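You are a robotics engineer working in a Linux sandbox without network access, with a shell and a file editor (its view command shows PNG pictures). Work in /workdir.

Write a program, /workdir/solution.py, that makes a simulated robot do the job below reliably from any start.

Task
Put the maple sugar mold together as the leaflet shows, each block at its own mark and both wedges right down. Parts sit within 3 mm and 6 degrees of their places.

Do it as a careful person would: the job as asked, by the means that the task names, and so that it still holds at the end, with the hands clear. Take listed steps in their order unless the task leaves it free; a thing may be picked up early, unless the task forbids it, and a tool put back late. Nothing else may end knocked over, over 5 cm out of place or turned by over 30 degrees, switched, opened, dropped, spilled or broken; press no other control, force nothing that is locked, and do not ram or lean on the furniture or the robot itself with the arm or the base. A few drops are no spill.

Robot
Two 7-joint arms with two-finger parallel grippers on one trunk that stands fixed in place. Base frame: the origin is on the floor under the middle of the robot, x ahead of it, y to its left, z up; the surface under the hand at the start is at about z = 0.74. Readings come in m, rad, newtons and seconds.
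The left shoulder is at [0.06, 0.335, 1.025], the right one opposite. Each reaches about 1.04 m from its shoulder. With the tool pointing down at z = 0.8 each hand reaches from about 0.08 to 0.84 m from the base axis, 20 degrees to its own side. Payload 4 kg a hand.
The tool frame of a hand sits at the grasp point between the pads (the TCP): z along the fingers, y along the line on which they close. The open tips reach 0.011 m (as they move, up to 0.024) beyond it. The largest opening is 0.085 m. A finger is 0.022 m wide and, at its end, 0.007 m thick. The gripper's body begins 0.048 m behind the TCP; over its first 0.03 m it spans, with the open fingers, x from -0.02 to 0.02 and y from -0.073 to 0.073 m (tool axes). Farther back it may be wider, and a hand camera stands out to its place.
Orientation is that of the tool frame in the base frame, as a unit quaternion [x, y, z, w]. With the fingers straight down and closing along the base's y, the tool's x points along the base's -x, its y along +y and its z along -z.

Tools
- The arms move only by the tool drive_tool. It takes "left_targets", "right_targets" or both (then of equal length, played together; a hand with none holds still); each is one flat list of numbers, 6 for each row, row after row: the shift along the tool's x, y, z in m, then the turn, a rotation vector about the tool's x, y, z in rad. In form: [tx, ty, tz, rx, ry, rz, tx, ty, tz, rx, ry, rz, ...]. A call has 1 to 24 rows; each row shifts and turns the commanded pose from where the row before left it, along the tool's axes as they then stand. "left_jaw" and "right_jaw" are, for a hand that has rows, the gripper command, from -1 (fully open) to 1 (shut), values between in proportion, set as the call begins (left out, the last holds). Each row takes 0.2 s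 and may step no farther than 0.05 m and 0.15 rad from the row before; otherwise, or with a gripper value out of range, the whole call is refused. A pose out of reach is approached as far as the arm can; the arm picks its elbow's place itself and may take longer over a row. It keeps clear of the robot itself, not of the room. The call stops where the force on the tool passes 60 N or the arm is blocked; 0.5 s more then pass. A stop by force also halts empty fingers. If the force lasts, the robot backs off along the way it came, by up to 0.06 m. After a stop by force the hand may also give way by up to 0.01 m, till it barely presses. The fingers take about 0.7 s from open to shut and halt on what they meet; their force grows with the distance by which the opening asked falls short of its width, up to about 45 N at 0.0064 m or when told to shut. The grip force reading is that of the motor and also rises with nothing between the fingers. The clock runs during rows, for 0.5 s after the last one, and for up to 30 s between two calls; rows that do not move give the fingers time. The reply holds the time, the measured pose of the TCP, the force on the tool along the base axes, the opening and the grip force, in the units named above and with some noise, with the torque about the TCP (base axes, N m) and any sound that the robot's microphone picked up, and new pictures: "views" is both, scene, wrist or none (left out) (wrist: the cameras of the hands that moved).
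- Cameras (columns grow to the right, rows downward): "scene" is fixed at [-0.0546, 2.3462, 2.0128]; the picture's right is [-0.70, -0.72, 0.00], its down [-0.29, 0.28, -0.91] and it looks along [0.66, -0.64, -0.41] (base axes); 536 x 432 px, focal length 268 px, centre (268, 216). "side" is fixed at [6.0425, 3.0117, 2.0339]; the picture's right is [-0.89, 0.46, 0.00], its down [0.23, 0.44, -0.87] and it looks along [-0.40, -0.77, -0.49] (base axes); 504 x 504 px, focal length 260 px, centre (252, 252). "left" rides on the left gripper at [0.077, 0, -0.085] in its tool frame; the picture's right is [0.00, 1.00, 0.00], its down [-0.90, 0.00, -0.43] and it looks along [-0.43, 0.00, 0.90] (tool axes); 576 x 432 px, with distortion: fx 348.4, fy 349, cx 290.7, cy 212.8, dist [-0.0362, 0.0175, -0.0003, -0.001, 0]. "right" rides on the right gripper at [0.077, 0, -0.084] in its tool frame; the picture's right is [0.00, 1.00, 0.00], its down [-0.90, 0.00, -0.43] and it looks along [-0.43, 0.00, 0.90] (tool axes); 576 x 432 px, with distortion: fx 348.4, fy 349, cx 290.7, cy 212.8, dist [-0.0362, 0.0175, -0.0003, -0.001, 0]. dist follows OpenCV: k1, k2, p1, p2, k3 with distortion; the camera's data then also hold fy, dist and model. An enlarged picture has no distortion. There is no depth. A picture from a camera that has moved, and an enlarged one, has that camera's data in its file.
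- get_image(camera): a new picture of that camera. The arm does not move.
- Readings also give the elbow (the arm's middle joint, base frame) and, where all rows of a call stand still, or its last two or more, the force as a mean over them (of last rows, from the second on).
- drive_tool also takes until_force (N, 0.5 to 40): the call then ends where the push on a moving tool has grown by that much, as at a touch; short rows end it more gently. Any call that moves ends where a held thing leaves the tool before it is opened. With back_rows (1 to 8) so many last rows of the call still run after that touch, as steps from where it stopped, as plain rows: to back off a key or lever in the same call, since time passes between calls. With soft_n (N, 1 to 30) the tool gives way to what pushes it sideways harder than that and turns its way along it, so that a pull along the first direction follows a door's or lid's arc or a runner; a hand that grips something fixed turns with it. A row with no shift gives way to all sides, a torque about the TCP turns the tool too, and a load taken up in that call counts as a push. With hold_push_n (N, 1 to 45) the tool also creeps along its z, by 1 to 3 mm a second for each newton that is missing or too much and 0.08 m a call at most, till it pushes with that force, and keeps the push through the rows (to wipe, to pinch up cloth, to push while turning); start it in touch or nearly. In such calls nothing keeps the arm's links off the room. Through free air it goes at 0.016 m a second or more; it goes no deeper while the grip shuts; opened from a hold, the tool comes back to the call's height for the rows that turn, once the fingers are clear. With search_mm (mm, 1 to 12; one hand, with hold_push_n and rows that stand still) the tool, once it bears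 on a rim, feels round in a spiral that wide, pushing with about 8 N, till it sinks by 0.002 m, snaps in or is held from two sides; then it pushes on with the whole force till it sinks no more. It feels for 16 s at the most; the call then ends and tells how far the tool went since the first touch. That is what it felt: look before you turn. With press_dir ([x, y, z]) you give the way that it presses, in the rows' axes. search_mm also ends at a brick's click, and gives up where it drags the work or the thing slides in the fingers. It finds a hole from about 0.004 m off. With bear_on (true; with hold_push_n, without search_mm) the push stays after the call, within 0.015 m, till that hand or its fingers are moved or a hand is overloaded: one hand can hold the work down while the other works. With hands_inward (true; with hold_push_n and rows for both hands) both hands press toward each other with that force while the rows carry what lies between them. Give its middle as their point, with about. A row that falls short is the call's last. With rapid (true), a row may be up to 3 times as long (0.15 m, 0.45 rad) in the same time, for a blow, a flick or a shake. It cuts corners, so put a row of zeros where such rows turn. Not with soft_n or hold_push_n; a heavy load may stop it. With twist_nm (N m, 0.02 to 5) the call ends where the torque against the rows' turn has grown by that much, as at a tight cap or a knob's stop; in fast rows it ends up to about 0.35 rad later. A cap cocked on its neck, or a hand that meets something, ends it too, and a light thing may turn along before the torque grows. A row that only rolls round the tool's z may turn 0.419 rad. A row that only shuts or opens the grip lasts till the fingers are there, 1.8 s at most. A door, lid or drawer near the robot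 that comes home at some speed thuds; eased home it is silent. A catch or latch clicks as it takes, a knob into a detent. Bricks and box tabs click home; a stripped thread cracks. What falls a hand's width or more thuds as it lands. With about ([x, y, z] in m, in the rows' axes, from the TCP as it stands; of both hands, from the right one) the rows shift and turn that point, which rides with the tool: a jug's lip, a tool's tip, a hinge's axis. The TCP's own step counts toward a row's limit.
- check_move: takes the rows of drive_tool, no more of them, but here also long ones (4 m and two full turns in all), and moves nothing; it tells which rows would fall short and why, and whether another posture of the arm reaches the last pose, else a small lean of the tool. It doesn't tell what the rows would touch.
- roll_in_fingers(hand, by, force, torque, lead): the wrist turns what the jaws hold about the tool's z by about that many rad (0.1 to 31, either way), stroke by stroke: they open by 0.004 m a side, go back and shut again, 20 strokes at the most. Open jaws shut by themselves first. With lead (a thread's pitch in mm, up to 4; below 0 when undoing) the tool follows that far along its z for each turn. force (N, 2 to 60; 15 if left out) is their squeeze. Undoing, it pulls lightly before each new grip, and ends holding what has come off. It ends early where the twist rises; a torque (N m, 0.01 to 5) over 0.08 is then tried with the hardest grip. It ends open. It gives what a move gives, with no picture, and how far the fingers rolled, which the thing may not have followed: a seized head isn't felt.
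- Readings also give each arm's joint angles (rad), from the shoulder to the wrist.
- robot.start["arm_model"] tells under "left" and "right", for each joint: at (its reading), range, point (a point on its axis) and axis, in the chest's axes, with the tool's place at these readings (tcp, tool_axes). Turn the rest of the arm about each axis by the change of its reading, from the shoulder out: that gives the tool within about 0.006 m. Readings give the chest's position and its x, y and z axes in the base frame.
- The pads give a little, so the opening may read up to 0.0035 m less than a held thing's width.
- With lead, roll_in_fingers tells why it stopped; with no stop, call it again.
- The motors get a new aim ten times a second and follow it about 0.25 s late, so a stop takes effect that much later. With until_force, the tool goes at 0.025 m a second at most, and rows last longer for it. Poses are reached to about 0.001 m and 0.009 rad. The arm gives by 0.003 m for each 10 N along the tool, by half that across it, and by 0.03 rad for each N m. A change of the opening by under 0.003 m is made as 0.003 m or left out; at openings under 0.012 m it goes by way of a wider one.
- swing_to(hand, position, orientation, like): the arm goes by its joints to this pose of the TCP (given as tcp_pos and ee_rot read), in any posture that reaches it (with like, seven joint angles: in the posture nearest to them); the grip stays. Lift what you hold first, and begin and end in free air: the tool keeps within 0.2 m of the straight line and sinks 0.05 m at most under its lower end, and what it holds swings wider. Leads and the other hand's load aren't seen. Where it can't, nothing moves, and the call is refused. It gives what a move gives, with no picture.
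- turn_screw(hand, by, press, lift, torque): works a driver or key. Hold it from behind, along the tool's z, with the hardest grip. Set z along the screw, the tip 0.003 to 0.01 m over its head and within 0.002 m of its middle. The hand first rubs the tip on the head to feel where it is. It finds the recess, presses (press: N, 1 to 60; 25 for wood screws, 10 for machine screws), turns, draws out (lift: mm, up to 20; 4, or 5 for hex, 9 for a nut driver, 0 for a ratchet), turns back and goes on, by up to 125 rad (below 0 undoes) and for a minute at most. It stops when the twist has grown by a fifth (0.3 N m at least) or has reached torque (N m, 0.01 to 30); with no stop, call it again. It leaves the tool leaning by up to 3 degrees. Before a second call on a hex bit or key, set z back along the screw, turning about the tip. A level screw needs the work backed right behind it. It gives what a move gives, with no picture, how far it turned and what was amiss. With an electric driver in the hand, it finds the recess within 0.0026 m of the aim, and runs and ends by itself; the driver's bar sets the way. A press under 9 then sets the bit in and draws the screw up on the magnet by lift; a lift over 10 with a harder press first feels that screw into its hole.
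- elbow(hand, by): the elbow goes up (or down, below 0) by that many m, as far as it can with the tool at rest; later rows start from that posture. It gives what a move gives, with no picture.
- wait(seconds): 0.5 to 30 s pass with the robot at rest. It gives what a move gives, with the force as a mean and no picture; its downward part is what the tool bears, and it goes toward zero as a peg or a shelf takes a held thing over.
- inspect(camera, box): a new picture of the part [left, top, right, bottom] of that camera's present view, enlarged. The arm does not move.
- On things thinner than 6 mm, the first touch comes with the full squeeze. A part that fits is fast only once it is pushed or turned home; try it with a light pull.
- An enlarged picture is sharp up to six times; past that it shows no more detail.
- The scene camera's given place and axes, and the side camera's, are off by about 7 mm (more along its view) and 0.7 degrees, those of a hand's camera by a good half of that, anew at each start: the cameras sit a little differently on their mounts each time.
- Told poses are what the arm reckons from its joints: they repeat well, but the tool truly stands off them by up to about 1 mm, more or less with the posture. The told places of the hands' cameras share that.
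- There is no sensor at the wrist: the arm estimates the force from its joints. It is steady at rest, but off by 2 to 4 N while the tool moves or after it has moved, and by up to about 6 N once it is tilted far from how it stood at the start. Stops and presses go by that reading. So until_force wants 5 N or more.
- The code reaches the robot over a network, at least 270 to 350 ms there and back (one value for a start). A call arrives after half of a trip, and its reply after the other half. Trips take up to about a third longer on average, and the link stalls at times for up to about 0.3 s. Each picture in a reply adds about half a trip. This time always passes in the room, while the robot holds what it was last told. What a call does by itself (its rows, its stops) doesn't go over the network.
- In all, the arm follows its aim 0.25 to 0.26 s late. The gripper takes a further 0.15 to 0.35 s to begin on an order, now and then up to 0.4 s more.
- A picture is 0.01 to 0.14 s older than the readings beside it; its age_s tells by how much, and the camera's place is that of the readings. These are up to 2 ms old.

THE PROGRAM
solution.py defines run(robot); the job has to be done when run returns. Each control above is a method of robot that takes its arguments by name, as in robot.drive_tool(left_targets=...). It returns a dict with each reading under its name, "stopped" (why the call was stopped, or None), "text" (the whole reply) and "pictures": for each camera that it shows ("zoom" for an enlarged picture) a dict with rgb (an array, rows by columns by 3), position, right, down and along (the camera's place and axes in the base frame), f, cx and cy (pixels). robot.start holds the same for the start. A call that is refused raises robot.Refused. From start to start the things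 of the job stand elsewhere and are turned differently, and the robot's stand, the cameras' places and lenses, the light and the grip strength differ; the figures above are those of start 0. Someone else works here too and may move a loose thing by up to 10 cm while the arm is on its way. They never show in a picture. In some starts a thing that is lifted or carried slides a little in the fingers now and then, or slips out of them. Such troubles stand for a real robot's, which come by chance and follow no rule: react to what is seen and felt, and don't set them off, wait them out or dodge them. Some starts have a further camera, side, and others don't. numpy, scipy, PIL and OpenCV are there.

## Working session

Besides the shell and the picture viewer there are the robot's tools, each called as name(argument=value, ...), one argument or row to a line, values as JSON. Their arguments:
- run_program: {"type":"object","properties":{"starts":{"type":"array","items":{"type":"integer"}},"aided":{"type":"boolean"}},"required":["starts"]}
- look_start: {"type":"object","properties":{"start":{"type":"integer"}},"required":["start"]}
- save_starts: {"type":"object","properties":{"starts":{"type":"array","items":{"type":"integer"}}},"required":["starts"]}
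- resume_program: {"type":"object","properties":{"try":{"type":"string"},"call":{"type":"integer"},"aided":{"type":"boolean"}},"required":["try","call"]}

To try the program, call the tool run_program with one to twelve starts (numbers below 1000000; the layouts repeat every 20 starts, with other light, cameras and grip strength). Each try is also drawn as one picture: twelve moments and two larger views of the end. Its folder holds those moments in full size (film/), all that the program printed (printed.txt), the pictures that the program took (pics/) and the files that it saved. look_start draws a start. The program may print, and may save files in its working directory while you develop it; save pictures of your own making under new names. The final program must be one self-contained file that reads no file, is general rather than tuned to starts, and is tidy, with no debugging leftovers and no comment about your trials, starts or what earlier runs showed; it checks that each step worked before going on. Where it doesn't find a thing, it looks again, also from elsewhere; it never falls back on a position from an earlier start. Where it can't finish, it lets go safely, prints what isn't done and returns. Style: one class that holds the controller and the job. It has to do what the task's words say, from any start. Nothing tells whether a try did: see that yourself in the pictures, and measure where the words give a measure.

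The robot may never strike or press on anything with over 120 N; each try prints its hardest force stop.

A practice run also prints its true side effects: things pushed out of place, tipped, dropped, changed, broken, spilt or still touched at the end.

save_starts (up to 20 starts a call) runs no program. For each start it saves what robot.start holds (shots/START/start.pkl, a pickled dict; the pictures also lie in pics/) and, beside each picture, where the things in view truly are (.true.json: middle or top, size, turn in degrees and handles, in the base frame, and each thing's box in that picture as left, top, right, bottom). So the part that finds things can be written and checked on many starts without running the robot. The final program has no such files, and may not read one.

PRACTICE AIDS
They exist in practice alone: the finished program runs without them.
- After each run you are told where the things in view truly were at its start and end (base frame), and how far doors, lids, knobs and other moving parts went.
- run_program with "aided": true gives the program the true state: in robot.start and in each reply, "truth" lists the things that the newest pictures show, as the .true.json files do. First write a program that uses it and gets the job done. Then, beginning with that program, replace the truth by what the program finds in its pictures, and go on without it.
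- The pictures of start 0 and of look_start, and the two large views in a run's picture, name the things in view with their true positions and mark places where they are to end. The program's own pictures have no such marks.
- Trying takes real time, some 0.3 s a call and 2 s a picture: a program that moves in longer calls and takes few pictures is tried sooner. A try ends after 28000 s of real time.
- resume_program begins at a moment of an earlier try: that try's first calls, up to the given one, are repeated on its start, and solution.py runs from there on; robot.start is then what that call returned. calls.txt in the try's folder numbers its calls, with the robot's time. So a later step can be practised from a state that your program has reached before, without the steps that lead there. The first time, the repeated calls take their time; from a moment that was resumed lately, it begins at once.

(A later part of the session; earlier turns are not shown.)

run_program(
  starts=[2,4,6,7,10,14,16,17],
  aided=true,
)

```text
start 2: the program ran to its end; ended at 33 s after 20 calls; force stops 0; side effects: none; picture: runs/007_start2/film.png
truly, at the start (base frame, m): mold base middle [0.583, -0.117, 0.771], turned 179.0 degrees; tree block middle [0.476, -0.469, 0.76], turned 178.0 degrees; heart block middle [0.516, -0.282, 0.757], turned 90.0 degrees; star block middle [0.507, -0.405, 0.76], turned -90.0 degrees; divider middle [0.61, -0.345, 0.783], turned -90.0 degrees; divider middle [0.61, -0.405, 0.783], turned -90.0 degrees; divider middle [0.61, -0.465, 0.783], turned -90.0 degrees; mold side middle [0.485, 0.2, 0.773], turned -90.0 degrees; yoke middle [0.62, 0.337, 0.768], turned -43.0 degrees; wedge middle [0.66, 0.235, 0.781],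 turned -90.0 degrees; mold side middle [0.537, 0.2, 0.773], turned 90.0 degrees; yoke middle [0.692, 0.076, 0.751], turned -132.0 degrees; wedge middle [0.66, 0.165, 0.781], turned -90.0 degrees; mold frame board middle [0.575, 0.2, 0.76], turned -90.0 degrees; mold print board middle [0.565, -0.405, 0.752], turned -90.0 degrees
truly, at the end (base frame, m): mold base middle [0.583, -0.117, 0.771], turned 179.0 degrees; tree block middle [0.476, -0.469, 0.76], turned 178.0 degrees; heart block middle [0.516, -0.282, 0.757], turned 90.0 degrees; star block middle [0.507, -0.405, 0.76], turned -90.0 degrees; divider middle [0.61, -0.345, 0.783], turned -90.0 degrees; divider middle [0.61, -0.405, 0.783], turned -90.0 degrees; divider middle [0.61, -0.465, 0.783], turned -90.0 degrees; mold side middle [0.485, 0.2, 0.773], turned -90.0 degrees; yoke middle [0.62, 0.337, 0.768], turned -43.0 degrees; wedge middle [0.66, 0.235, 0.781], turned -90.0 degrees; mold side middle [0.537, 0.2, 0.773], turned 90.0 degrees; yoke middle [0.692, 0.076, 0.751], turned -132.0 degrees; wedge middle [0.66, 0.165, 0.781], turned -90.0 degrees; mold frame board middle [0.575, 0.2, 0.76], turned -90.0 degrees; mold print board middle [0.565, -0.405, 0.752], turned -90.0 degrees

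start 4: the program ran to its end; ended at 29 s after 20 calls; force stops 0; side effects: none; picture: runs/007_start4/film.png
truly, at the start (base frame, m): mold base middle [0.734, 0.082, 0.771], turned 89.0 degrees; tree block middle [0.523, -0.265, 0.749], turned 60.0 degrees; heart block middle [0.566, -0.115, 0.76], turned 158.0 degrees; star block middle [0.607, -0.205, 0.76], turned -90.0 degrees; divider middle [0.71, -0.145, 0.783], turned -90.0 degrees; divider middle [0.71, -0.205, 0.783], turned -90.0 degrees; divider middle [0.71, -0.265, 0.783], turned -90.0 degrees; mold side middle [0.582, 0.403, 0.773], turned -90.0 degrees; yoke middle [0.753, 0.544, 0.768], turned 34.0 degrees; wedge middle [0.757, 0.436, 0.781], turned -90.0 degrees; mold side middle [0.634, 0.402, 0.773], turned 90.0 degrees; yoke middle [0.731, 0.278, 0.773], turned 108.0 degrees; wedge middle [0.757, 0.366, 0.781], turned -90.0 degrees; mold print board middle [0.665, -0.205, 0.752], turned -90.0 degrees; mold frame board middle [0.672, 0.402, 0.76], turned -90.0 degrees
truly, at the end (base frame, m): mold base middle [0.734, 0.082, 0.771], turned 89.0 degrees; tree block middle [0.523, -0.265, 0.749], turned 60.0 degrees; heart block middle [0.566, -0.115, 0.76], turned 158.0 degrees; star block middle [0.607, -0.205, 0.76], turned -90.0 degrees; divider middle [0.71, -0.145, 0.783], turned -90.0 degrees; divider middle [0.71, -0.205, 0.783], turned -90.0 degrees; divider middle [0.71, -0.265, 0.783], turned -90.0 degrees; mold side middle [0.582, 0.403, 0.773], turned -90.0 degrees; yoke middle [0.753, 0.544, 0.768], turned 34.0 degrees; wedge middle [0.757, 0.436, 0.781], turned -90.0 degrees; mold side middle [0.634, 0.402, 0.773], turned 90.0 degrees; yoke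 middle [0.731, 0.278, 0.773], turned 108.0 degrees; wedge middle [0.757, 0.366, 0.781], turned -90.0 degrees; mold frame board middle [0.672, 0.402, 0.76], turned -90.0 degrees; mold print board middle [0.665, -0.205, 0.752], turned -90.0 degrees; sugar mold leaflet middle [0.929, 0.08, 0.873], turned -88.0 degrees

start 6: the program ran to its end; ended at 30 s after 20 calls; force stops 0; side effects: none; picture: runs/007_start6/film.png
truly, at the start (base frame, m): mold base middle [0.57, -0.019, 0.771], turned 17.0 degrees; tree block middle [0.465, -0.33, 0.749], turned 5.0 degrees; heart block middle [0.521, -0.218, 0.76], turned 20.0 degrees; star block middle [0.557, -0.305, 0.76], turned -90.0 degrees; divider middle [0.66, -0.245, 0.783], turned -90.0 degrees; divider middle [0.66, -0.305, 0.783], turned -90.0 degrees; divider middle [0.66, -0.365, 0.783], turned -90.0 degrees; mold side middle [0.56, 0.311, 0.773], turned -93.0 degrees; yoke middle [0.676, 0.377, 0.773], turned -3.0 degrees; wedge middle [0.737, 0.337, 0.781], turned -93.0 degrees; mold side middle [0.637, 0.306, 0.773], turned -94.0 degrees; yoke middle [0.669, 0.233, 0.773], turned -3.0 degrees; wedge middle [0.734, 0.267, 0.781], turned -93.0 degrees; mold print board middle [0.615, -0.305, 0.752], turned -90.0 degrees; mold frame board middle [0.65, 0.306, 0.76], turned -93.0 degrees
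truly, at the end (base frame, m): mold base middle [0.57, -0.019, 0.771], turned 17.0 degrees; tree block middle [0.465, -0.33, 0.749], turned 5.0 degrees; heart block middle [0.521, -0.218, 0.76], turned 20.0 degrees; star block middle [0.557, -0.305, 0.76], turned -90.0 degrees; divider middle [0.66, -0.245, 0.783], turned -90.0 degrees; divider middle [0.66, -0.305, 0.783], turned -90.0 degrees; divider middle [0.66, -0.365, 0.783], turned -90.0 degrees; mold side middle [0.56, 0.311, 0.773], turned -93.0 degrees; yoke middle [0.676, 0.377, 0.773], turned -3.0 degrees; wedge middle [0.737, 0.337, 0.781], turned -93.0 degrees; mold side middle [0.637, 0.306, 0.773], turned -94.0 degrees; yoke middle [0.669, 0.233, 0.773], turned -3.0 degrees; wedge middle [0.734, 0.267, 0.781], turned -93.0 degrees; mold frame board middle [0.65, 0.306, 0.76], turned -93.0 degrees; mold print board middle [0.615, -0.305, 0.752], turned -90.0 degrees; sugar mold leaflet middle [0.89, -0.006, 0.873], turned -89.0 degrees

start 7: the program ran to its end; ended at 30 s after 20 calls; force stops 0; side effects: none; picture: runs/007_start7/film.png
truly, at the start (base frame, m): mold base middle [0.566, -0.009, 0.771], turned -19.0 degrees; tree block middle [0.426, -0.399, 0.749], turned -59.0 degrees; heart block middle [0.485, -0.225, 0.759], turned 155.0 degrees; star block middle [0.488, -0.305, 0.759], turned -9.0 degrees; divider middle [0.638, -0.236, 0.783], turned -89.0 degrees; divider middle [0.639, -0.296, 0.783], turned -89.0 degrees; divider middle [0.64, -0.356, 0.783], turned -89.0 degrees; mold side middle [0.497, 0.299, 0.773], turned -90.0 degrees; yoke middle [0.69, 0.429, 0.762], turned 27.0 degrees; mold side middle [0.549, 0.3, 0.773], turned 90.0 degrees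; yoke middle [0.609, 0.228, 0.773], turned 0.0 degrees; wedge middle [0.672, 0.266, 0.781], turned -90.0 degrees; mold frame board middle [0.587, 0.3, 0.76], turned -90.0 degrees; mold print board middle [0.594, -0.296, 0.752], turned -89.0 degrees; sugar mold leaflet middle [0.853, -0.111, 0.873], turned -90.0 degrees
truly, at the end (base frame, m): mold base middle [0.566, -0.009, 0.771], turned -19.0 degrees; tree block middle [0.426, -0.399, 0.749], turned -59.0 degrees; heart block middle [0.485, -0.225, 0.759], turned 155.0 degrees; star block middle [0.488, -0.305, 0.759], turned -9.0 degrees; divider middle [0.638, -0.236, 0.783], turned -89.0 degrees; divider middle [0.639, -0.296, 0.783], turned -89.0 degrees; divider middle [0.64, -0.356, 0.783], turned -89.0 degrees; mold side middle [0.497, 0.299, 0.773], turned -90.0 degrees; yoke middle [0.69, 0.429, 0.762], turned 27.0 degrees; wedge middle [0.672, 0.336, 0.781], turned -90.0 degrees; mold side middle [0.549, 0.3, 0.773], turned 90.0 degrees; yoke middle [0.609, 0.228, 0.773], turned 0.0 degrees; wedge middle [0.672, 0.266, 0.781], turned -90.0 degrees; mold frame board middle [0.587, 0.3, 0.76], turned -90.0 degrees; mold print board middle [0.594, -0.296, 0.752], turned -89.0 degrees

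start 10: the program ran to its end; ended at 33 s after 20 calls; force stops 0; side effects: none; picture: runs/007_start10/film.png
truly, at the start (base frame, m): mold base middle [0.669, -0.12, 0.771], turned 24.0 degrees; tree block middle [0.518, -0.456, 0.755], turned -59.0 degrees; heart block middle [0.605, -0.329, 0.76], turned -95.0 degrees; star block middle [0.599, -0.402, 0.76], turned -95.0 degrees; divider middle [0.707, -0.351, 0.783], turned -95.0 degrees; divider middle [0.702, -0.411, 0.783], turned -95.0 degrees; divider middle [0.697, -0.471, 0.783], turned -95.0 degrees; mold side middle [0.582, 0.319, 0.773], turned 89.0 degrees; yoke middle [0.677, 0.244, 0.773], turned -174.0 degrees; wedge middle [0.764, 0.247, 0.781], turned -87.0 degrees; mold side middle [0.627, 0.33, 0.773], turned 95.0 degrees; yoke middle [0.708, 0.102, 0.773], turned -97.0 degrees; wedge middle [0.768, 0.177, 0.781], turned -87.0 degrees; mold print board middle [0.657, -0.407, 0.752], turned -95.0 degrees; mold frame board middle [0.681, 0.208, 0.76], turned -87.0 degrees
truly, at the end (base frame, m): mold base middle [0.669, -0.12, 0.771], turned 24.0 degrees; tree block middle [0.518, -0.456, 0.755], turned -59.0 degrees; heart block middle [0.605, -0.329, 0.76], turned -95.0 degrees; star block middle [0.599, -0.402, 0.76], turned -95.0 degrees; divider middle [0.707, -0.351, 0.783], turned -95.0 degrees; divider middle [0.702, -0.411, 0.783], turned -95.0 degrees; divider middle [0.697, -0.471, 0.783], turned -95.0 degrees; mold side middle [0.582, 0.319, 0.773], turned 89.0 degrees; yoke middle [0.677, 0.244, 0.773], turned -174.0 degrees; wedge middle [0.764, 0.247, 0.781], turned -87.0 degrees; mold side middle [0.627, 0.33, 0.773], turned 95.0 degrees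; yoke middle [0.708, 0.102, 0.773], turned -97.0 degrees; wedge middle [0.768, 0.177, 0.781], turned -87.0 degrees; mold frame board middle [0.681, 0.208, 0.76], turned -87.0 degrees; mold print board middle [0.657, -0.407, 0.752], turned -95.0 degrees

start 14: the program ran to its end; ended at 29 s after 20 calls; force stops 0; side effects: none; picture: runs/007_start14/film.png
truly, at the start (base frame, m): mold base middle [0.667, -0.026, 0.771], turned 145.0 degrees; tree block middle [0.607, -0.381, 0.76], turned -90.0 degrees; heart block middle [0.611, -0.21, 0.76], turned 94.0 degrees; star block middle [0.55, -0.297, 0.757], turned -3.0 degrees; divider middle [0.709, -0.247, 0.783], turned -90.0 degrees; divider middle [0.71, -0.307, 0.783], turned -90.0 degrees; divider middle [0.71, -0.367, 0.783], turned -90.0 degrees; mold side middle [0.594, 0.344, 0.773], turned -97.0 degrees; yoke middle [0.749, 0.417, 0.773], turned 101.0 degrees; wedge middle [0.772, 0.359, 0.781], turned -97.0 degrees; mold side middle [0.646, 0.338, 0.773], turned 83.0 degrees; yoke middle [0.697, 0.259, 0.773], turned -7.0 degrees; wedge middle [0.764, 0.289, 0.781], turned -97.0 degrees; mold print board middle [0.665, -0.307, 0.752], turned -90.0 degrees; mold frame board middle [0.683, 0.334, 0.76], turned -97.0 degrees
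truly, at the end (base frame, m): mold base middle [0.667, -0.026, 0.771], turned 145.0 degrees; tree block middle [0.607, -0.381, 0.76], turned -90.0 degrees; heart block middle [0.611, -0.21, 0.76], turned 94.0 degrees; star block middle [0.55, -0.297, 0.757], turned -3.0 degrees; divider middle [0.709, -0.247, 0.783], turned -90.0 degrees; divider middle [0.71, -0.307, 0.783], turned -90.0 degrees; divider middle [0.71, -0.367, 0.783], turned -90.0 degrees; mold side middle [0.594, 0.344, 0.773], turned -97.0 degrees; yoke middle [0.749, 0.417, 0.773], turned 101.0 degrees; wedge middle [0.772, 0.359, 0.781], turned -97.0 degrees; mold side middle [0.646, 0.338, 0.773], turned 83.0 degrees; yoke middle [0.697, 0.259, 0.773], turned -7.0 degrees; wedge middle [0.764, 0.289, 0.781], turned -97.0 degrees; mold frame board middle [0.683, 0.334, 0.76], turned -97.0 degrees; mold print board middle [0.665, -0.307, 0.752], turned -90.0 degrees

start 16: the program ran to its end; ended at 30 s after 20 calls; force stops 0; side effects: none; picture: runs/007_start16/film.png
truly, at the start (base frame, m): mold base middle [0.519, -0.013, 0.771], turned -97.0 degrees; tree block middle [0.477, -0.397, 0.76], turned 5.0 degrees; heart block middle [0.469, -0.203, 0.76], turned 88.0 degrees; star block middle [0.453, -0.295, 0.758], turned -153.0 degrees; divider middle [0.61, -0.245, 0.783], turned -90.0 degrees; divider middle [0.61, -0.305, 0.783], turned -90.0 degrees; divider middle [0.61, -0.365, 0.783], turned -90.0 degrees; mold side middle [0.485, 0.3, 0.773], turned -90.0 degrees; yoke middle [0.676, 0.438, 0.768], turned 14.0 degrees; wedge middle [0.66, 0.335, 0.781], turned -90.0 degrees; mold side middle [0.537, 0.3, 0.773], turned 90.0 degrees; yoke middle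 [0.665, 0.171, 0.768], turned 173.0 degrees; wedge middle [0.66, 0.265, 0.781], turned -90.0 degrees; mold frame board middle [0.575, 0.3, 0.76], turned -90.0 degrees; mold print board middle [0.565, -0.305, 0.752], turned -90.0 degrees; sugar mold leaflet middle [0.849, -0.116, 0.873], turned -77.0 degrees
truly, at the end (base frame, m): mold base middle [0.519, -0.013, 0.771], turned -97.0 degrees; tree block middle [0.477, -0.397, 0.76], turned 5.0 degrees; heart block middle [0.469, -0.203, 0.76], turned 88.0 degrees; star block middle [0.453, -0.295, 0.758], turned -153.0 degrees; divider middle [0.61, -0.245, 0.783], turned -90.0 degrees; divider middle [0.61, -0.305, 0.783], turned -90.0 degrees; divider middle [0.61, -0.365, 0.783], turned -90.0 degrees; mold side middle [0.485, 0.3, 0.773], turned -90.0 degrees; yoke middle [0.676, 0.438, 0.768], turned 14.0 degrees; wedge middle [0.66, 0.335, 0.781], turned -90.0 degrees; mold side middle [0.537, 0.3, 0.773], turned 90.0 degrees; yoke middle [0.665, 0.171, 0.768], turned 173.0 degrees; wedge middle [0.66, 0.265, 0.781], turned -90.0 degrees; mold frame board middle [0.575, 0.3, 0.76], turned -90.0 degrees; mold print board middle [0.565, -0.305, 0.752], turned -90.0 degrees

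start 17: the program ran to its end; ended at 33 s after 20 calls; force stops 0; side effects: none; picture: runs/007_start17/film.png
truly, at the start (base frame, m): mold base middle [0.598, -0.075, 0.771], turned 81.0 degrees; tree block middle [0.507, -0.429, 0.76], turned -90.0 degrees; heart block middle [0.507, -0.281, 0.76], turned -90.0 degrees; star block middle [0.507, -0.355, 0.76], turned -90.0 degrees; divider middle [0.61, -0.295, 0.783], turned -90.0 degrees; divider middle [0.61, -0.355, 0.783], turned -90.0 degrees; divider middle [0.61, -0.415, 0.783], turned -90.0 degrees; mold side middle [0.493, 0.338, 0.773], turned 91.0 degrees; yoke middle [0.672, 0.371, 0.768], turned 104.0 degrees; mold side middle [0.558, 0.404, 0.773], turned 89.0 degrees; yoke middle [0.649, 0.157, 0.768], turned 104.0 degrees; wedge middle [0.66, 0.215, 0.781], turned -90.0 degrees; mold print board middle [0.565, -0.355, 0.752], turned -90.0 degrees; mold frame board middle [0.575, 0.25, 0.76], turned -90.0 degrees; sugar mold leaflet middle [0.838, -0.129, 0.873], turned -83.0 degrees
truly, at the end (base frame, m): mold base middle [0.598, -0.075, 0.771], turned 81.0 degrees; tree block middle [0.507, -0.429, 0.76], turned -90.0 degrees; heart block middle [0.507, -0.281, 0.76], turned -90.0 degrees; star block middle [0.507, -0.355, 0.76], turned -90.0 degrees; divider middle [0.61, -0.295, 0.783], turned -90.0 degrees; divider middle [0.61, -0.355, 0.783], turned -90.0 degrees; divider middle [0.61, -0.415, 0.783], turned -90.0 degrees; mold side middle [0.493, 0.338, 0.773], turned 91.0 degrees; yoke middle [0.672, 0.371, 0.768], turned 104.0 degrees; wedge middle [0.66, 0.285, 0.781], turned -90.0 degrees; mold side middle [0.558, 0.404, 0.773], turned 89.0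 degrees; yoke middle [0.649, 0.157, 0.768], turned 104.0 degrees; wedge middle [0.66, 0.215, 0.781], turned -90.0 degrees; mold frame board middle [0.575, 0.25, 0.76], turned -90.0 degrees; mold print board middle [0.565, -0.355, 0.752], turned -90.0 degrees; sugar mold leaflet middle [0.838, -0.129, 0.873], turned -83.0 degrees
```

```bash
ls /workdir/runs
```

```text
002_start0
003_start0
004_start0
005_start0
006_start0
007_start10
007_start14
007_start16
007_start17
007_start2
007_start4
007_start6
007_start7
```

```bash
cd /workdir; ls; ls src dev runs; wc -l src/* dev/*; cat src/a_geom.py
```

```text
dev
dump.py
lib.py
mont.py
pics
runs
shots
solution.py
src
start0
tail.py
dev:
common.py
m1.py
m2.py
m3.py
m4.py
survey_tail.py

runs:
002_start0
003_start0
004_start0
005_start0
006_start0
007_start10
007_start14
007_start16
007_start17
007_start2
007_start4
007_start6
007_start7

src:
a_geom.py
b_parts.py
c_vision.py
  154 src/a_geom.py
  105 src/b_parts.py
  117 src/c_vision.py
   69 dev/common.py
   11 dev/m1.py
   27 dev/m2.py
   28 dev/m3.py
   20 dev/m4.py
   43 dev/survey_tail.py
  574 total
"""Puts the maple sugar mold together with two arms and their hand cameras."""
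import itertools
from types import SimpleNamespace as Record

import cv2
import numpy as np
from scipy.optimize import least_squares
from scipy.spatial import ConvexHull
from scipy.spatial.transform import Rotation

MM = 1e-3
DEG = np.pi / 180
UP = np.array([0.0, 0.0, 1.0])


# ---------------------------------------------------------------- poses (4 x 4 matrices)

def pose_of(position=(0, 0, 0), rotation=np.eye(3)):
    pose = np.eye(4)
    pose[:3, :3], pose[:3, 3] = rotation, position
    return pose


def shift(x=0.0, y=0.0, z=0.0):
    return pose_of((x, y, z))


def turn(axis, angle):
    """Rotation about the x, y or z axis."""
    return pose_of(rotation=cv2.Rodrigues(angle * np.eye(3)['xyz'.index(axis)])[0])


def inverse(pose):
    return pose_of(-pose[:3, :3].T @ pose[:3, 3], pose[:3, :3].T)


def apply(pose, points):
    return np.asarray(points) @ pose[:3, :3].T + pose[:3, 3]


def nudged(pose, twist):
    """The pose shifted and turned about its own origin by a twist given in the outer frame."""
    twist = np.asarray(twist, float)
    return pose_of(pose[:3, 3] + twist[:3], cv2.Rodrigues(twist[3:])[0] @ pose[:3, :3])


def twist_between(start, end):
    """The twist with which nudged() takes start to end."""
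    rotation = Rotation.from_matrix(end[:3, :3] @ start[:3, :3].T)
    return np.r_[end[:3, 3] - start[:3, 3], rotation.as_rotvec()]


def apart(one, other):
    """Distance and angle between two poses."""
    twist = twist_between(one, other)
    return np.linalg.norm(twist[:3]), np.linalg.norm(twist[3:])


def unit(vectors):
    return vectors / np.maximum(np.linalg.norm(vectors, axis=-1, keepdims=True), 1e-12)


# ---------------------------------------------------------------- shapes (unions of convex solids)

def box(xs, ys, zs):
    return np.array(list(itertools.product(xs, ys, zs)), float)


def span(middle, width):
    return middle - width / 2, middle + width / 2


def bevelled(xs, ys, zs, bevel):
    limits = np.array([xs, ys, zs], float)
    inner = limits + [bevel, -bevel]
    return np.vstack([box(*np.where(np.arange(3)[:, None] == axis, limits, inner)) for axis in range(3)])


def rectangle(xs, ys, z):
    return box(xs, ys, [z])[[0, 1, 3, 2]]


def ring(x, y, z, radius, count=16):
    angles = np.arange(count) * 2 * np.pi / count
    return np.c_[x + radius * np.cos(angles), y + radius * np.sin(angles), np.full(count, z)]


def faces_of(solids):
    """Face planes (normal, offset) of convex solids, repeated to one length."""
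    faces = [np.unique(ConvexHull(solid).equations.round(9), axis=0) for solid in solids]
    count = max(map(len, faces))
    return np.array([np.resize(planes, (count, 4)) for planes in faces])


def clearance(faces, points):
    """Roughly how far each point lies outside the solids; negative inside."""
    heights = points @ faces[..., :3].reshape(-1, 3).T + faces[..., 3].ravel()
    return heights.reshape(len(points), *faces.shape[:2]).max(2).min(1)


def hidden(faces, eye, points):
    """Whether the solids cut the line of sight from the eye to each point."""
    height = faces[..., :3] @ eye + faces[..., 3]
    slope = ((points - eye) @ faces[..., :3].reshape(-1, 3).T).reshape(len(points), *height.shape)
    cut = -height / np.where(np.abs(slope) < 1e-12, 1e-12, slope)
    enter = np.where(slope < 0, cut, 0).max(2)
    leave = np.where(slope >= 0, cut, 1).min(2)
    return (enter < np.minimum(leave, 1)).any(1)


def creases_of(solid, step):
    """Rows of point, direction and the two face normals, sampled along the edges of a convex solid."""
    hull = ConvexHull(solid)
    for face, neighbours in enumerate(hull.neighbors):
        for other in neighbours[neighbours > face]:
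            normals = hull.equations[[face, other], :3]
            if normals[0] @ normals[1] < 0.999:
                start, end = solid[np.intersect1d(hull.simplices[face], hull.simplices[other])]
                yield from ((point, unit(end - start), *normals) for point in points_along(start, end, step))


def points_along(start, end, step):
    count = max(1, round(np.linalg.norm(end - start) / step))
    return start + (np.arange(count)[:, None] + 0.5) / count * (end - start)


def make_shape(sharp=(), smooth=(), outlines=(), step=2.0, sanding=0.15):
    """A shape from millimetre data, with sample points along its creases and flat outlines.

    The creases of the smooth solids show only where they lie on the silhouette.
    """
    solids = [solid * MM for solid in (*sharp, *smooth)]
    faces = faces_of(solids)
    creases = [np.array(list(creases_of(solid, step * MM))) for solid in solids]
    for rows in creases[:len(sharp)]:
        rows[:, 2:] = 0
    creases = np.vstack(creases)
    points, directions = creases[:, 0], creases[:, 1]
    across = unit(np.cross(directions, np.eye(3)[np.abs(directions).argmin(1)]))
    angles = (np.arange(32) + 0.5)[:, None, None] * np.pi / 16
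    spokes = np.cos(angles) * across + np.sin(angles) * np.cross(directions, across)
    free = np.array([clearance(faces, points + 0.2 * MM * spoke) > 0 for spoke in spokes])
    outward, opening = unit((spokes * free[..., None]).sum(0)), free.sum(0)
    probes = points + 0.1 * MM * outward
    creases[opening > 20, 0] -= sanding * MM * outward[opening > 20]
    rows = list(np.concatenate([creases, probes[:, None]], 1)[(opening > 0) & (opening != 16)])
    for outline in outlines:
        for start, end in zip(outline * MM, np.roll(outline, -1, 0) * MM):
            rows += [(point, unit(end - start), 0 * UP, 0 * UP, point + 0.3 * MM * UP)
                     for point in points_along(start, end, step * MM)]
    rows, corners = np.array(rows), np.vstack(solids)
    return Record(solids=solids, faces=faces, points=rows[:, 0], directions=rows[:, 1], normals=rows[:, 2:4],
                  probes=rows[:, 4], corners=corners[ConvexHull(corners).vertices],
                  low=corners.min(0), high=corners.max(0))
```

```bash
cd /workdir; cat src/b_parts.py src/c_vision.py
```

```text
# ---------------------------------------------------------------- the kit (millimetres, origins at the foot)

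PLATE = 18                      # height of the base's plate
MIDLINE = 3.5                   # the mold's middle, across the base
PINS = [(x, MIDLINE + y) for x in (-113, 113) for y in (-37, 37)]
MARKS = {'tree': -58, 'heart': 0, 'star': 58}
BOARD = 11                      # height of the boards on which the parts wait


def motif(name, scale=1.0, at=(0, 0, 19)):
    """Outline of a block's picture."""
    if name == 'tree':
        half = np.array([(0, 19), (7, 7.7), (3.6, 7.7), (10.8, -2.5), (5.5, -2.5), (14, -13), (2.2, -13), (2.2, -19)])
        outline = np.vstack([half, half[:0:-1] * (-1, 1)])
    elif name == 'star':
        angles = np.arange(10) * np.pi / 5
        outline = np.c_[np.sin(angles), np.cos(angles)] * np.tile([19.5, 8.7], 5)[:, None] - (0, 1.5)
    else:
        t = np.arange(24) * np.pi / 12
        height = 13 * np.cos(t) - 5 * np.cos(2 * t) - 2 * np.cos(3 * t) - np.cos(4 * t)
        outline = 1.08 * np.c_[16 * np.sin(t) ** 3, height + 2.4]
    return np.c_[outline * scale, np.zeros(len(outline))] + at


def base_shape():
    studs = [bevelled(span(x, 20), span(MIDLINE, 20), (0, PLATE + 7), 1) for x in MARKS.values()]
    studs.append(bevelled(span(-87, 8), span(MIDLINE, 64.5), (0, 63), 1))
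    studs = [np.maximum(stud, (-999, -999, PLATE)) for stud in studs]
    pins = [np.vstack([ring(x, y, PLATE + z, r, 12) for z, r in ((0, 4), (13, 4), (17, 2))]) for x, y in PINS]
    marks = [motif(name, 0.47, (x, -56, PLATE)) for name, x in MARKS.items()]
    return make_shape([box(span(0, 285.3), span(0, 137.4), (2, PLATE))], studs + pins, marks)


def side_shape():
    lands = np.reshape([-101.3, *(edge for x in (-87, -29, 29, 87) for edge in span(x, 9.3)), 101.3], (5, 2))
    solids = [box(span(0, 202.6), (-9, 4), (0, 45))] + [box(xs, (4, 9), (0, 45)) for xs in lands]
    for end in (-1, 1):
        solids += [box((101.3 * end, 124.7 * end), (-9, 9), (0, 39)), box((124.7 * end, 135 * end), (-9, 9), (0, 45))]
    return make_shape(solids, outlines=[ring(x, 0, 39, 4.7) for x in (-113, 113)])


def yoke_shape():
    across = span(0, 22)
    legs = [np.vstack([box(across, (51 * end, 63 * end), (6, 26)), box(across, (54 * end, 63 * end), [0])])
            for end in (-1, 1)]
    return make_shape([box(across, span(0, 126), (26, 44)), *legs], step=1.5, sanding=0.05,
                      outlines=[rectangle(span(0, 11.3), span(-46.7, 9.5), 44)])


def wedge_shape():
    stem = np.vstack([box(span(0, 10), span(0, 7.9), (12.5, 40)), box(span(0, 10), span(0, 2), [0])])
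    return make_shape(smooth=[stem, bevelled(span(0, 22), span(0, 14), (40, 58), 1.3)], step=1)


def block_shape(name):
    return make_shape([box(span(0, 48.2), span(0, 54), (0, 16))], outlines=[motif(name)], step=1.5, sanding=0.05)


def board_shape(length, width, rack):
    return make_shape([box(span(0, length), span(0, width), (4, BOARD)), box(*rack)], step=4)


SHAPES = {
    'base': base_shape(), 'side': side_shape(), 'yoke': yoke_shape(), 'wedge': wedge_shape(),
    **{name: block_shape(name) for name in MARKS},
    'divider': make_shape([box(span(0, 8), span(0, 64.6), (0, 60))], step=1.5, sanding=0.45),
    'frame board': board_shape(285, 225, (span(0, 120), span(85, 30), (BOARD, 41))),
    'print board': board_shape(225, 200, (span(0, 150), span(45, 80), (BOARD, 25))),
    'leaflet': make_shape([np.vstack([box(span(0, 420), span(0, 193), [0]), box(span(0, 420), span(0, 2), [265])])],
                          step=6),
}


# ---------------------------------------------------------------- the hand (tool frame)

DOWN = turn('y', np.pi)         # fingers down, camera toward the robot
WIDEST = 0.085


def tip_depth(gap):
    """How far the fingertips reach beyond the TCP at this opening."""
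    return np.sqrt(0.0575 ** 2 - (gap / 2 - 0.0055) ** 2) - 0.033


def pad_solid(face, tip, side, thickness=6.5):
    profile = [(x, tip - z) for x, z in ((11, 37.5), (11, 4), (9.8, 1.2), (7, 0))]
    return np.array([(x * flip, side * y, z) for x, z in profile for flip in (-1, 1) for y in (face, face + thickness)])


def hand_solids(gap):
    """Fingers, links, body, camera and wrist at this opening, in millimetres."""
    face, tip = gap / 2 / MM, tip_depth(gap) / MM
    solids = []
    for side in (-1, 1):
        back = [(6.5, 6), (9.5, 6), (13.5, 13), (13.5, 40), (6.5, 40)]
        links = [(face + 1, tip - 39), (face + 16, tip - 37), (face + 31, tip - 45), (48 + 0.6 * face, -90),
                 (0, -90), (min(face, 12), -50)]
        solids += [pad_solid(face, tip, side),
                   np.array([(x, side * (face + y), tip - z) for y, z in back for x in (-8, 8)]),
                   np.array([(x, side * y, z) for y, z in links for x in (-19, 19)])]
    return solids + [box((-20, 20), (-40, 40), (-70, -48)), box((-52, 40), (-20, 20), (-120, -76)),
                     np.vstack([ring(0, 0, z, 47, 8) for z in (-72, -350)]),
                     box((40, 102), (-18, 18), (-120, -76)), box((40, 85), (-47, 47), (-170, -125))]


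# ---------------------------------------------------------------- pictures

def project(view, points):
    local = apply(inverse(view.camera), points)
    return local[..., :2] / np.maximum(local[..., 2:], 0.01) * view.focal + view.centre


def in_frame(view, pixels, margin=3):
    size = np.array(view.image.shape[1::-1])
    return ((pixels > margin) & (pixels < size - 1 - margin)).all(-1)


def unobstructed(view, points, bodies):
    """Which points none of the bodies (pairs of shape and pose) hides from the camera."""
    seen = np.ones(len(points), bool)
    eye = view.camera[:3, 3]
    sight = unit(points - eye)
    for shape, pose in bodies:
        middle = apply(pose, (shape.low + shape.high) / 2) - eye
        radius = np.linalg.norm(shape.high - shape.low) / 2
        near = seen & (middle @ middle - (sight @ middle) ** 2 < radius ** 2)
        if near.any():
            into = inverse(pose)
            seen[near] = ~hidden(shape.faces, apply(into, eye), apply(into, points[near]))
    return seen


def edge_profiles(view, shape, pose, others, reach, most):
    """Edge strength across each visible crease, reach pixels either way, and how a twist moves the crease."""
    points = apply(pose, shape.points)
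    facing = np.einsum('nki,ni->nk', shape.normals, shape.points - apply(inverse(pose), view.camera[:3, 3]))
    chosen = np.flatnonzero(in_frame(view, project(view, points)) & (facing.prod(1) <= 0))
    chosen = chosen[::max(1, len(chosen) // (2 * most))]
    chosen = chosen[unobstructed(view, apply(pose, shape.probes[chosen]), [(shape, pose), *view.hand_bodies, *others])]
    points = points[chosen]
    pixels = project(view, points)
    along = project(view, points + MM * shape.directions[chosen] @ pose[:3, :3].T) - pixels
    normal = unit(along) @ [[0, 1], [-1, 0]]
    offsets = np.arange(-reach - 1, reach + 2)
    if not len(chosen):
        return chosen, np.zeros((0, 2 * reach + 1)), np.zeros((0, 6))
    colours = 0
    for aside in (-1.2, 0, 1.2):
        grid = ((pixels + aside * unit(along))[:, None] + offsets[:, None] * normal[:, None]).astype(np.float32)
        colours = colours + cv2.remap(view.image, grid, None, cv2.INTER_LINEAR, borderMode=cv2.BORDER_REPLICATE) / 3
    strength = np.linalg.norm(colours[:, 2:] - colours[:, :-2], axis=2)
    strength /= np.sqrt(colours.mean((1, 2)) / 255 + 0.1)[:, None] * 25
    moved = np.stack([project(view, points + 1e-4 * axis) - pixels for axis in np.eye(3)], 2) / 1e-4
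    slope = np.einsum('ni,nij->nj', normal, moved)
    return chosen, strength, np.c_[slope, np.cross(points - pose[:3, 3], slope)]


def nearest_edges(strength, expected):
    """Sub-pixel offset and weight of the edge that lies nearest to the expected offset in each profile."""
    before, here, after = strength[:, :-2], strength[:, 1:-1], strength[:, 2:]
    peak = (here > before) & (here >= after) & (here > 0.25)
    offsets = np.arange(here.shape[1]) - here.shape[1] // 2
    offsets = offsets + 0.5 * (before - after) / np.minimum(before - 2 * here + after, -1e-6)
    appeal = np.where(peak, np.sqrt(np.minimum(here, 3)) / (1 + ((offsets - expected[:, None]) / 1.5) ** 2), 0)
    best = np.arange(len(here)), appeal.argmax(1)
    return np.where(peak[best], offsets[best], 99), np.minimum(here[best], 1) * peak[best]


def coarse_twist(strength, slopes, spread, rng):
    """The twist, within about the spread, that lays the most creases on edges (cross-entropy search)."""
    reach = strength.shape[1] // 2
    strength = np.minimum(strength, 1).astype(np.float32)
    strength -= strength.mean(1, keepdims=True)
    rows = np.arange(len(strength)) * strength.shape[1]
    mean, scatter = np.zeros(6), np.diag(spread ** 2)
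    for blur, count in ((reach / 8, 1500), (reach / 12, 600), (reach / 20, 400), (0.3, 300), (0.3, 300)):
        table = cv2.GaussianBlur(strength, (0, 1), max(blur, 0.3)).ravel()
        twists = np.vstack([mean, rng.multivariate_normal(mean, scatter, count, method='eigh')])
        columns = np.clip(np.rint(twists @ slopes.T).astype(int) + reach, 0, 2 * reach)
        score = table[rows + columns].mean(1) - 0.002 * ((twists / spread) ** 2).sum(1)
        best = twists[np.argsort(-score)[:15]]
        mean = best[:3].mean(0)
        scatter = np.cov(best.T) + np.diag((0.03 * spread) ** 2)
    return best[0]


def fit_pose(views, shape, guess, spread, others=(), search=True):
    """Lays the shape's creases on the pictures' edges, from a guess that is good to about the spread.

    The result tells the pose, the share of the visible creases that found an edge, and the information matrix.
    """
    spread, pose, rng = np.asarray(spread, float), guess, np.random.default_rng(0)

    def measure(reach, most):
        _, strengths, slopes = zip(*(edge_profiles(view, shape, pose, others, reach, most) for view in views))
        return np.vstack(strengths), np.vstack(slopes)

    if search:
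        for scale in (1.0, 0.35):
            slopes = measure(1, 60)[1]
            if len(slopes) < 6:
                break
            reach = int(np.clip(2.5 * scale * np.linalg.norm(slopes * spread, axis=1).max(), 4, 60))
            pose = nudged(pose, coarse_twist(*measure(reach, 400 // len(views)), scale * spread, rng))
    support, count, information = 0.0, 0, np.diag(spread ** -2)
    for _ in range(2):
        strength, slopes = measure(5, 1500)
        count = len(slopes)
        if count < 6:
            break
        twist, drift = np.zeros(6), twist_between(guess, pose)
        for width in (2.0, 1.4, 1.0, 0.8, 0.8):
            offsets, weights = nearest_edges(strength, slopes @ twist)
            misfit = offsets - slopes @ twist
            trust = weights / (1 + (misfit / width) ** 2) ** 2 * min(1, 100 / count)
            information = (slopes.T * trust) @ slopes + np.diag(spread ** -2)
            twist = np.linalg.solve(information, slopes.T @ (trust * offsets) - drift / spread ** 2)
        pose = nudged(pose, twist)
        support = np.mean(weights * np.exp(-(misfit / 1.5) ** 2))
    return Record(pose=pose, support=support, count=count, information=information)
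```

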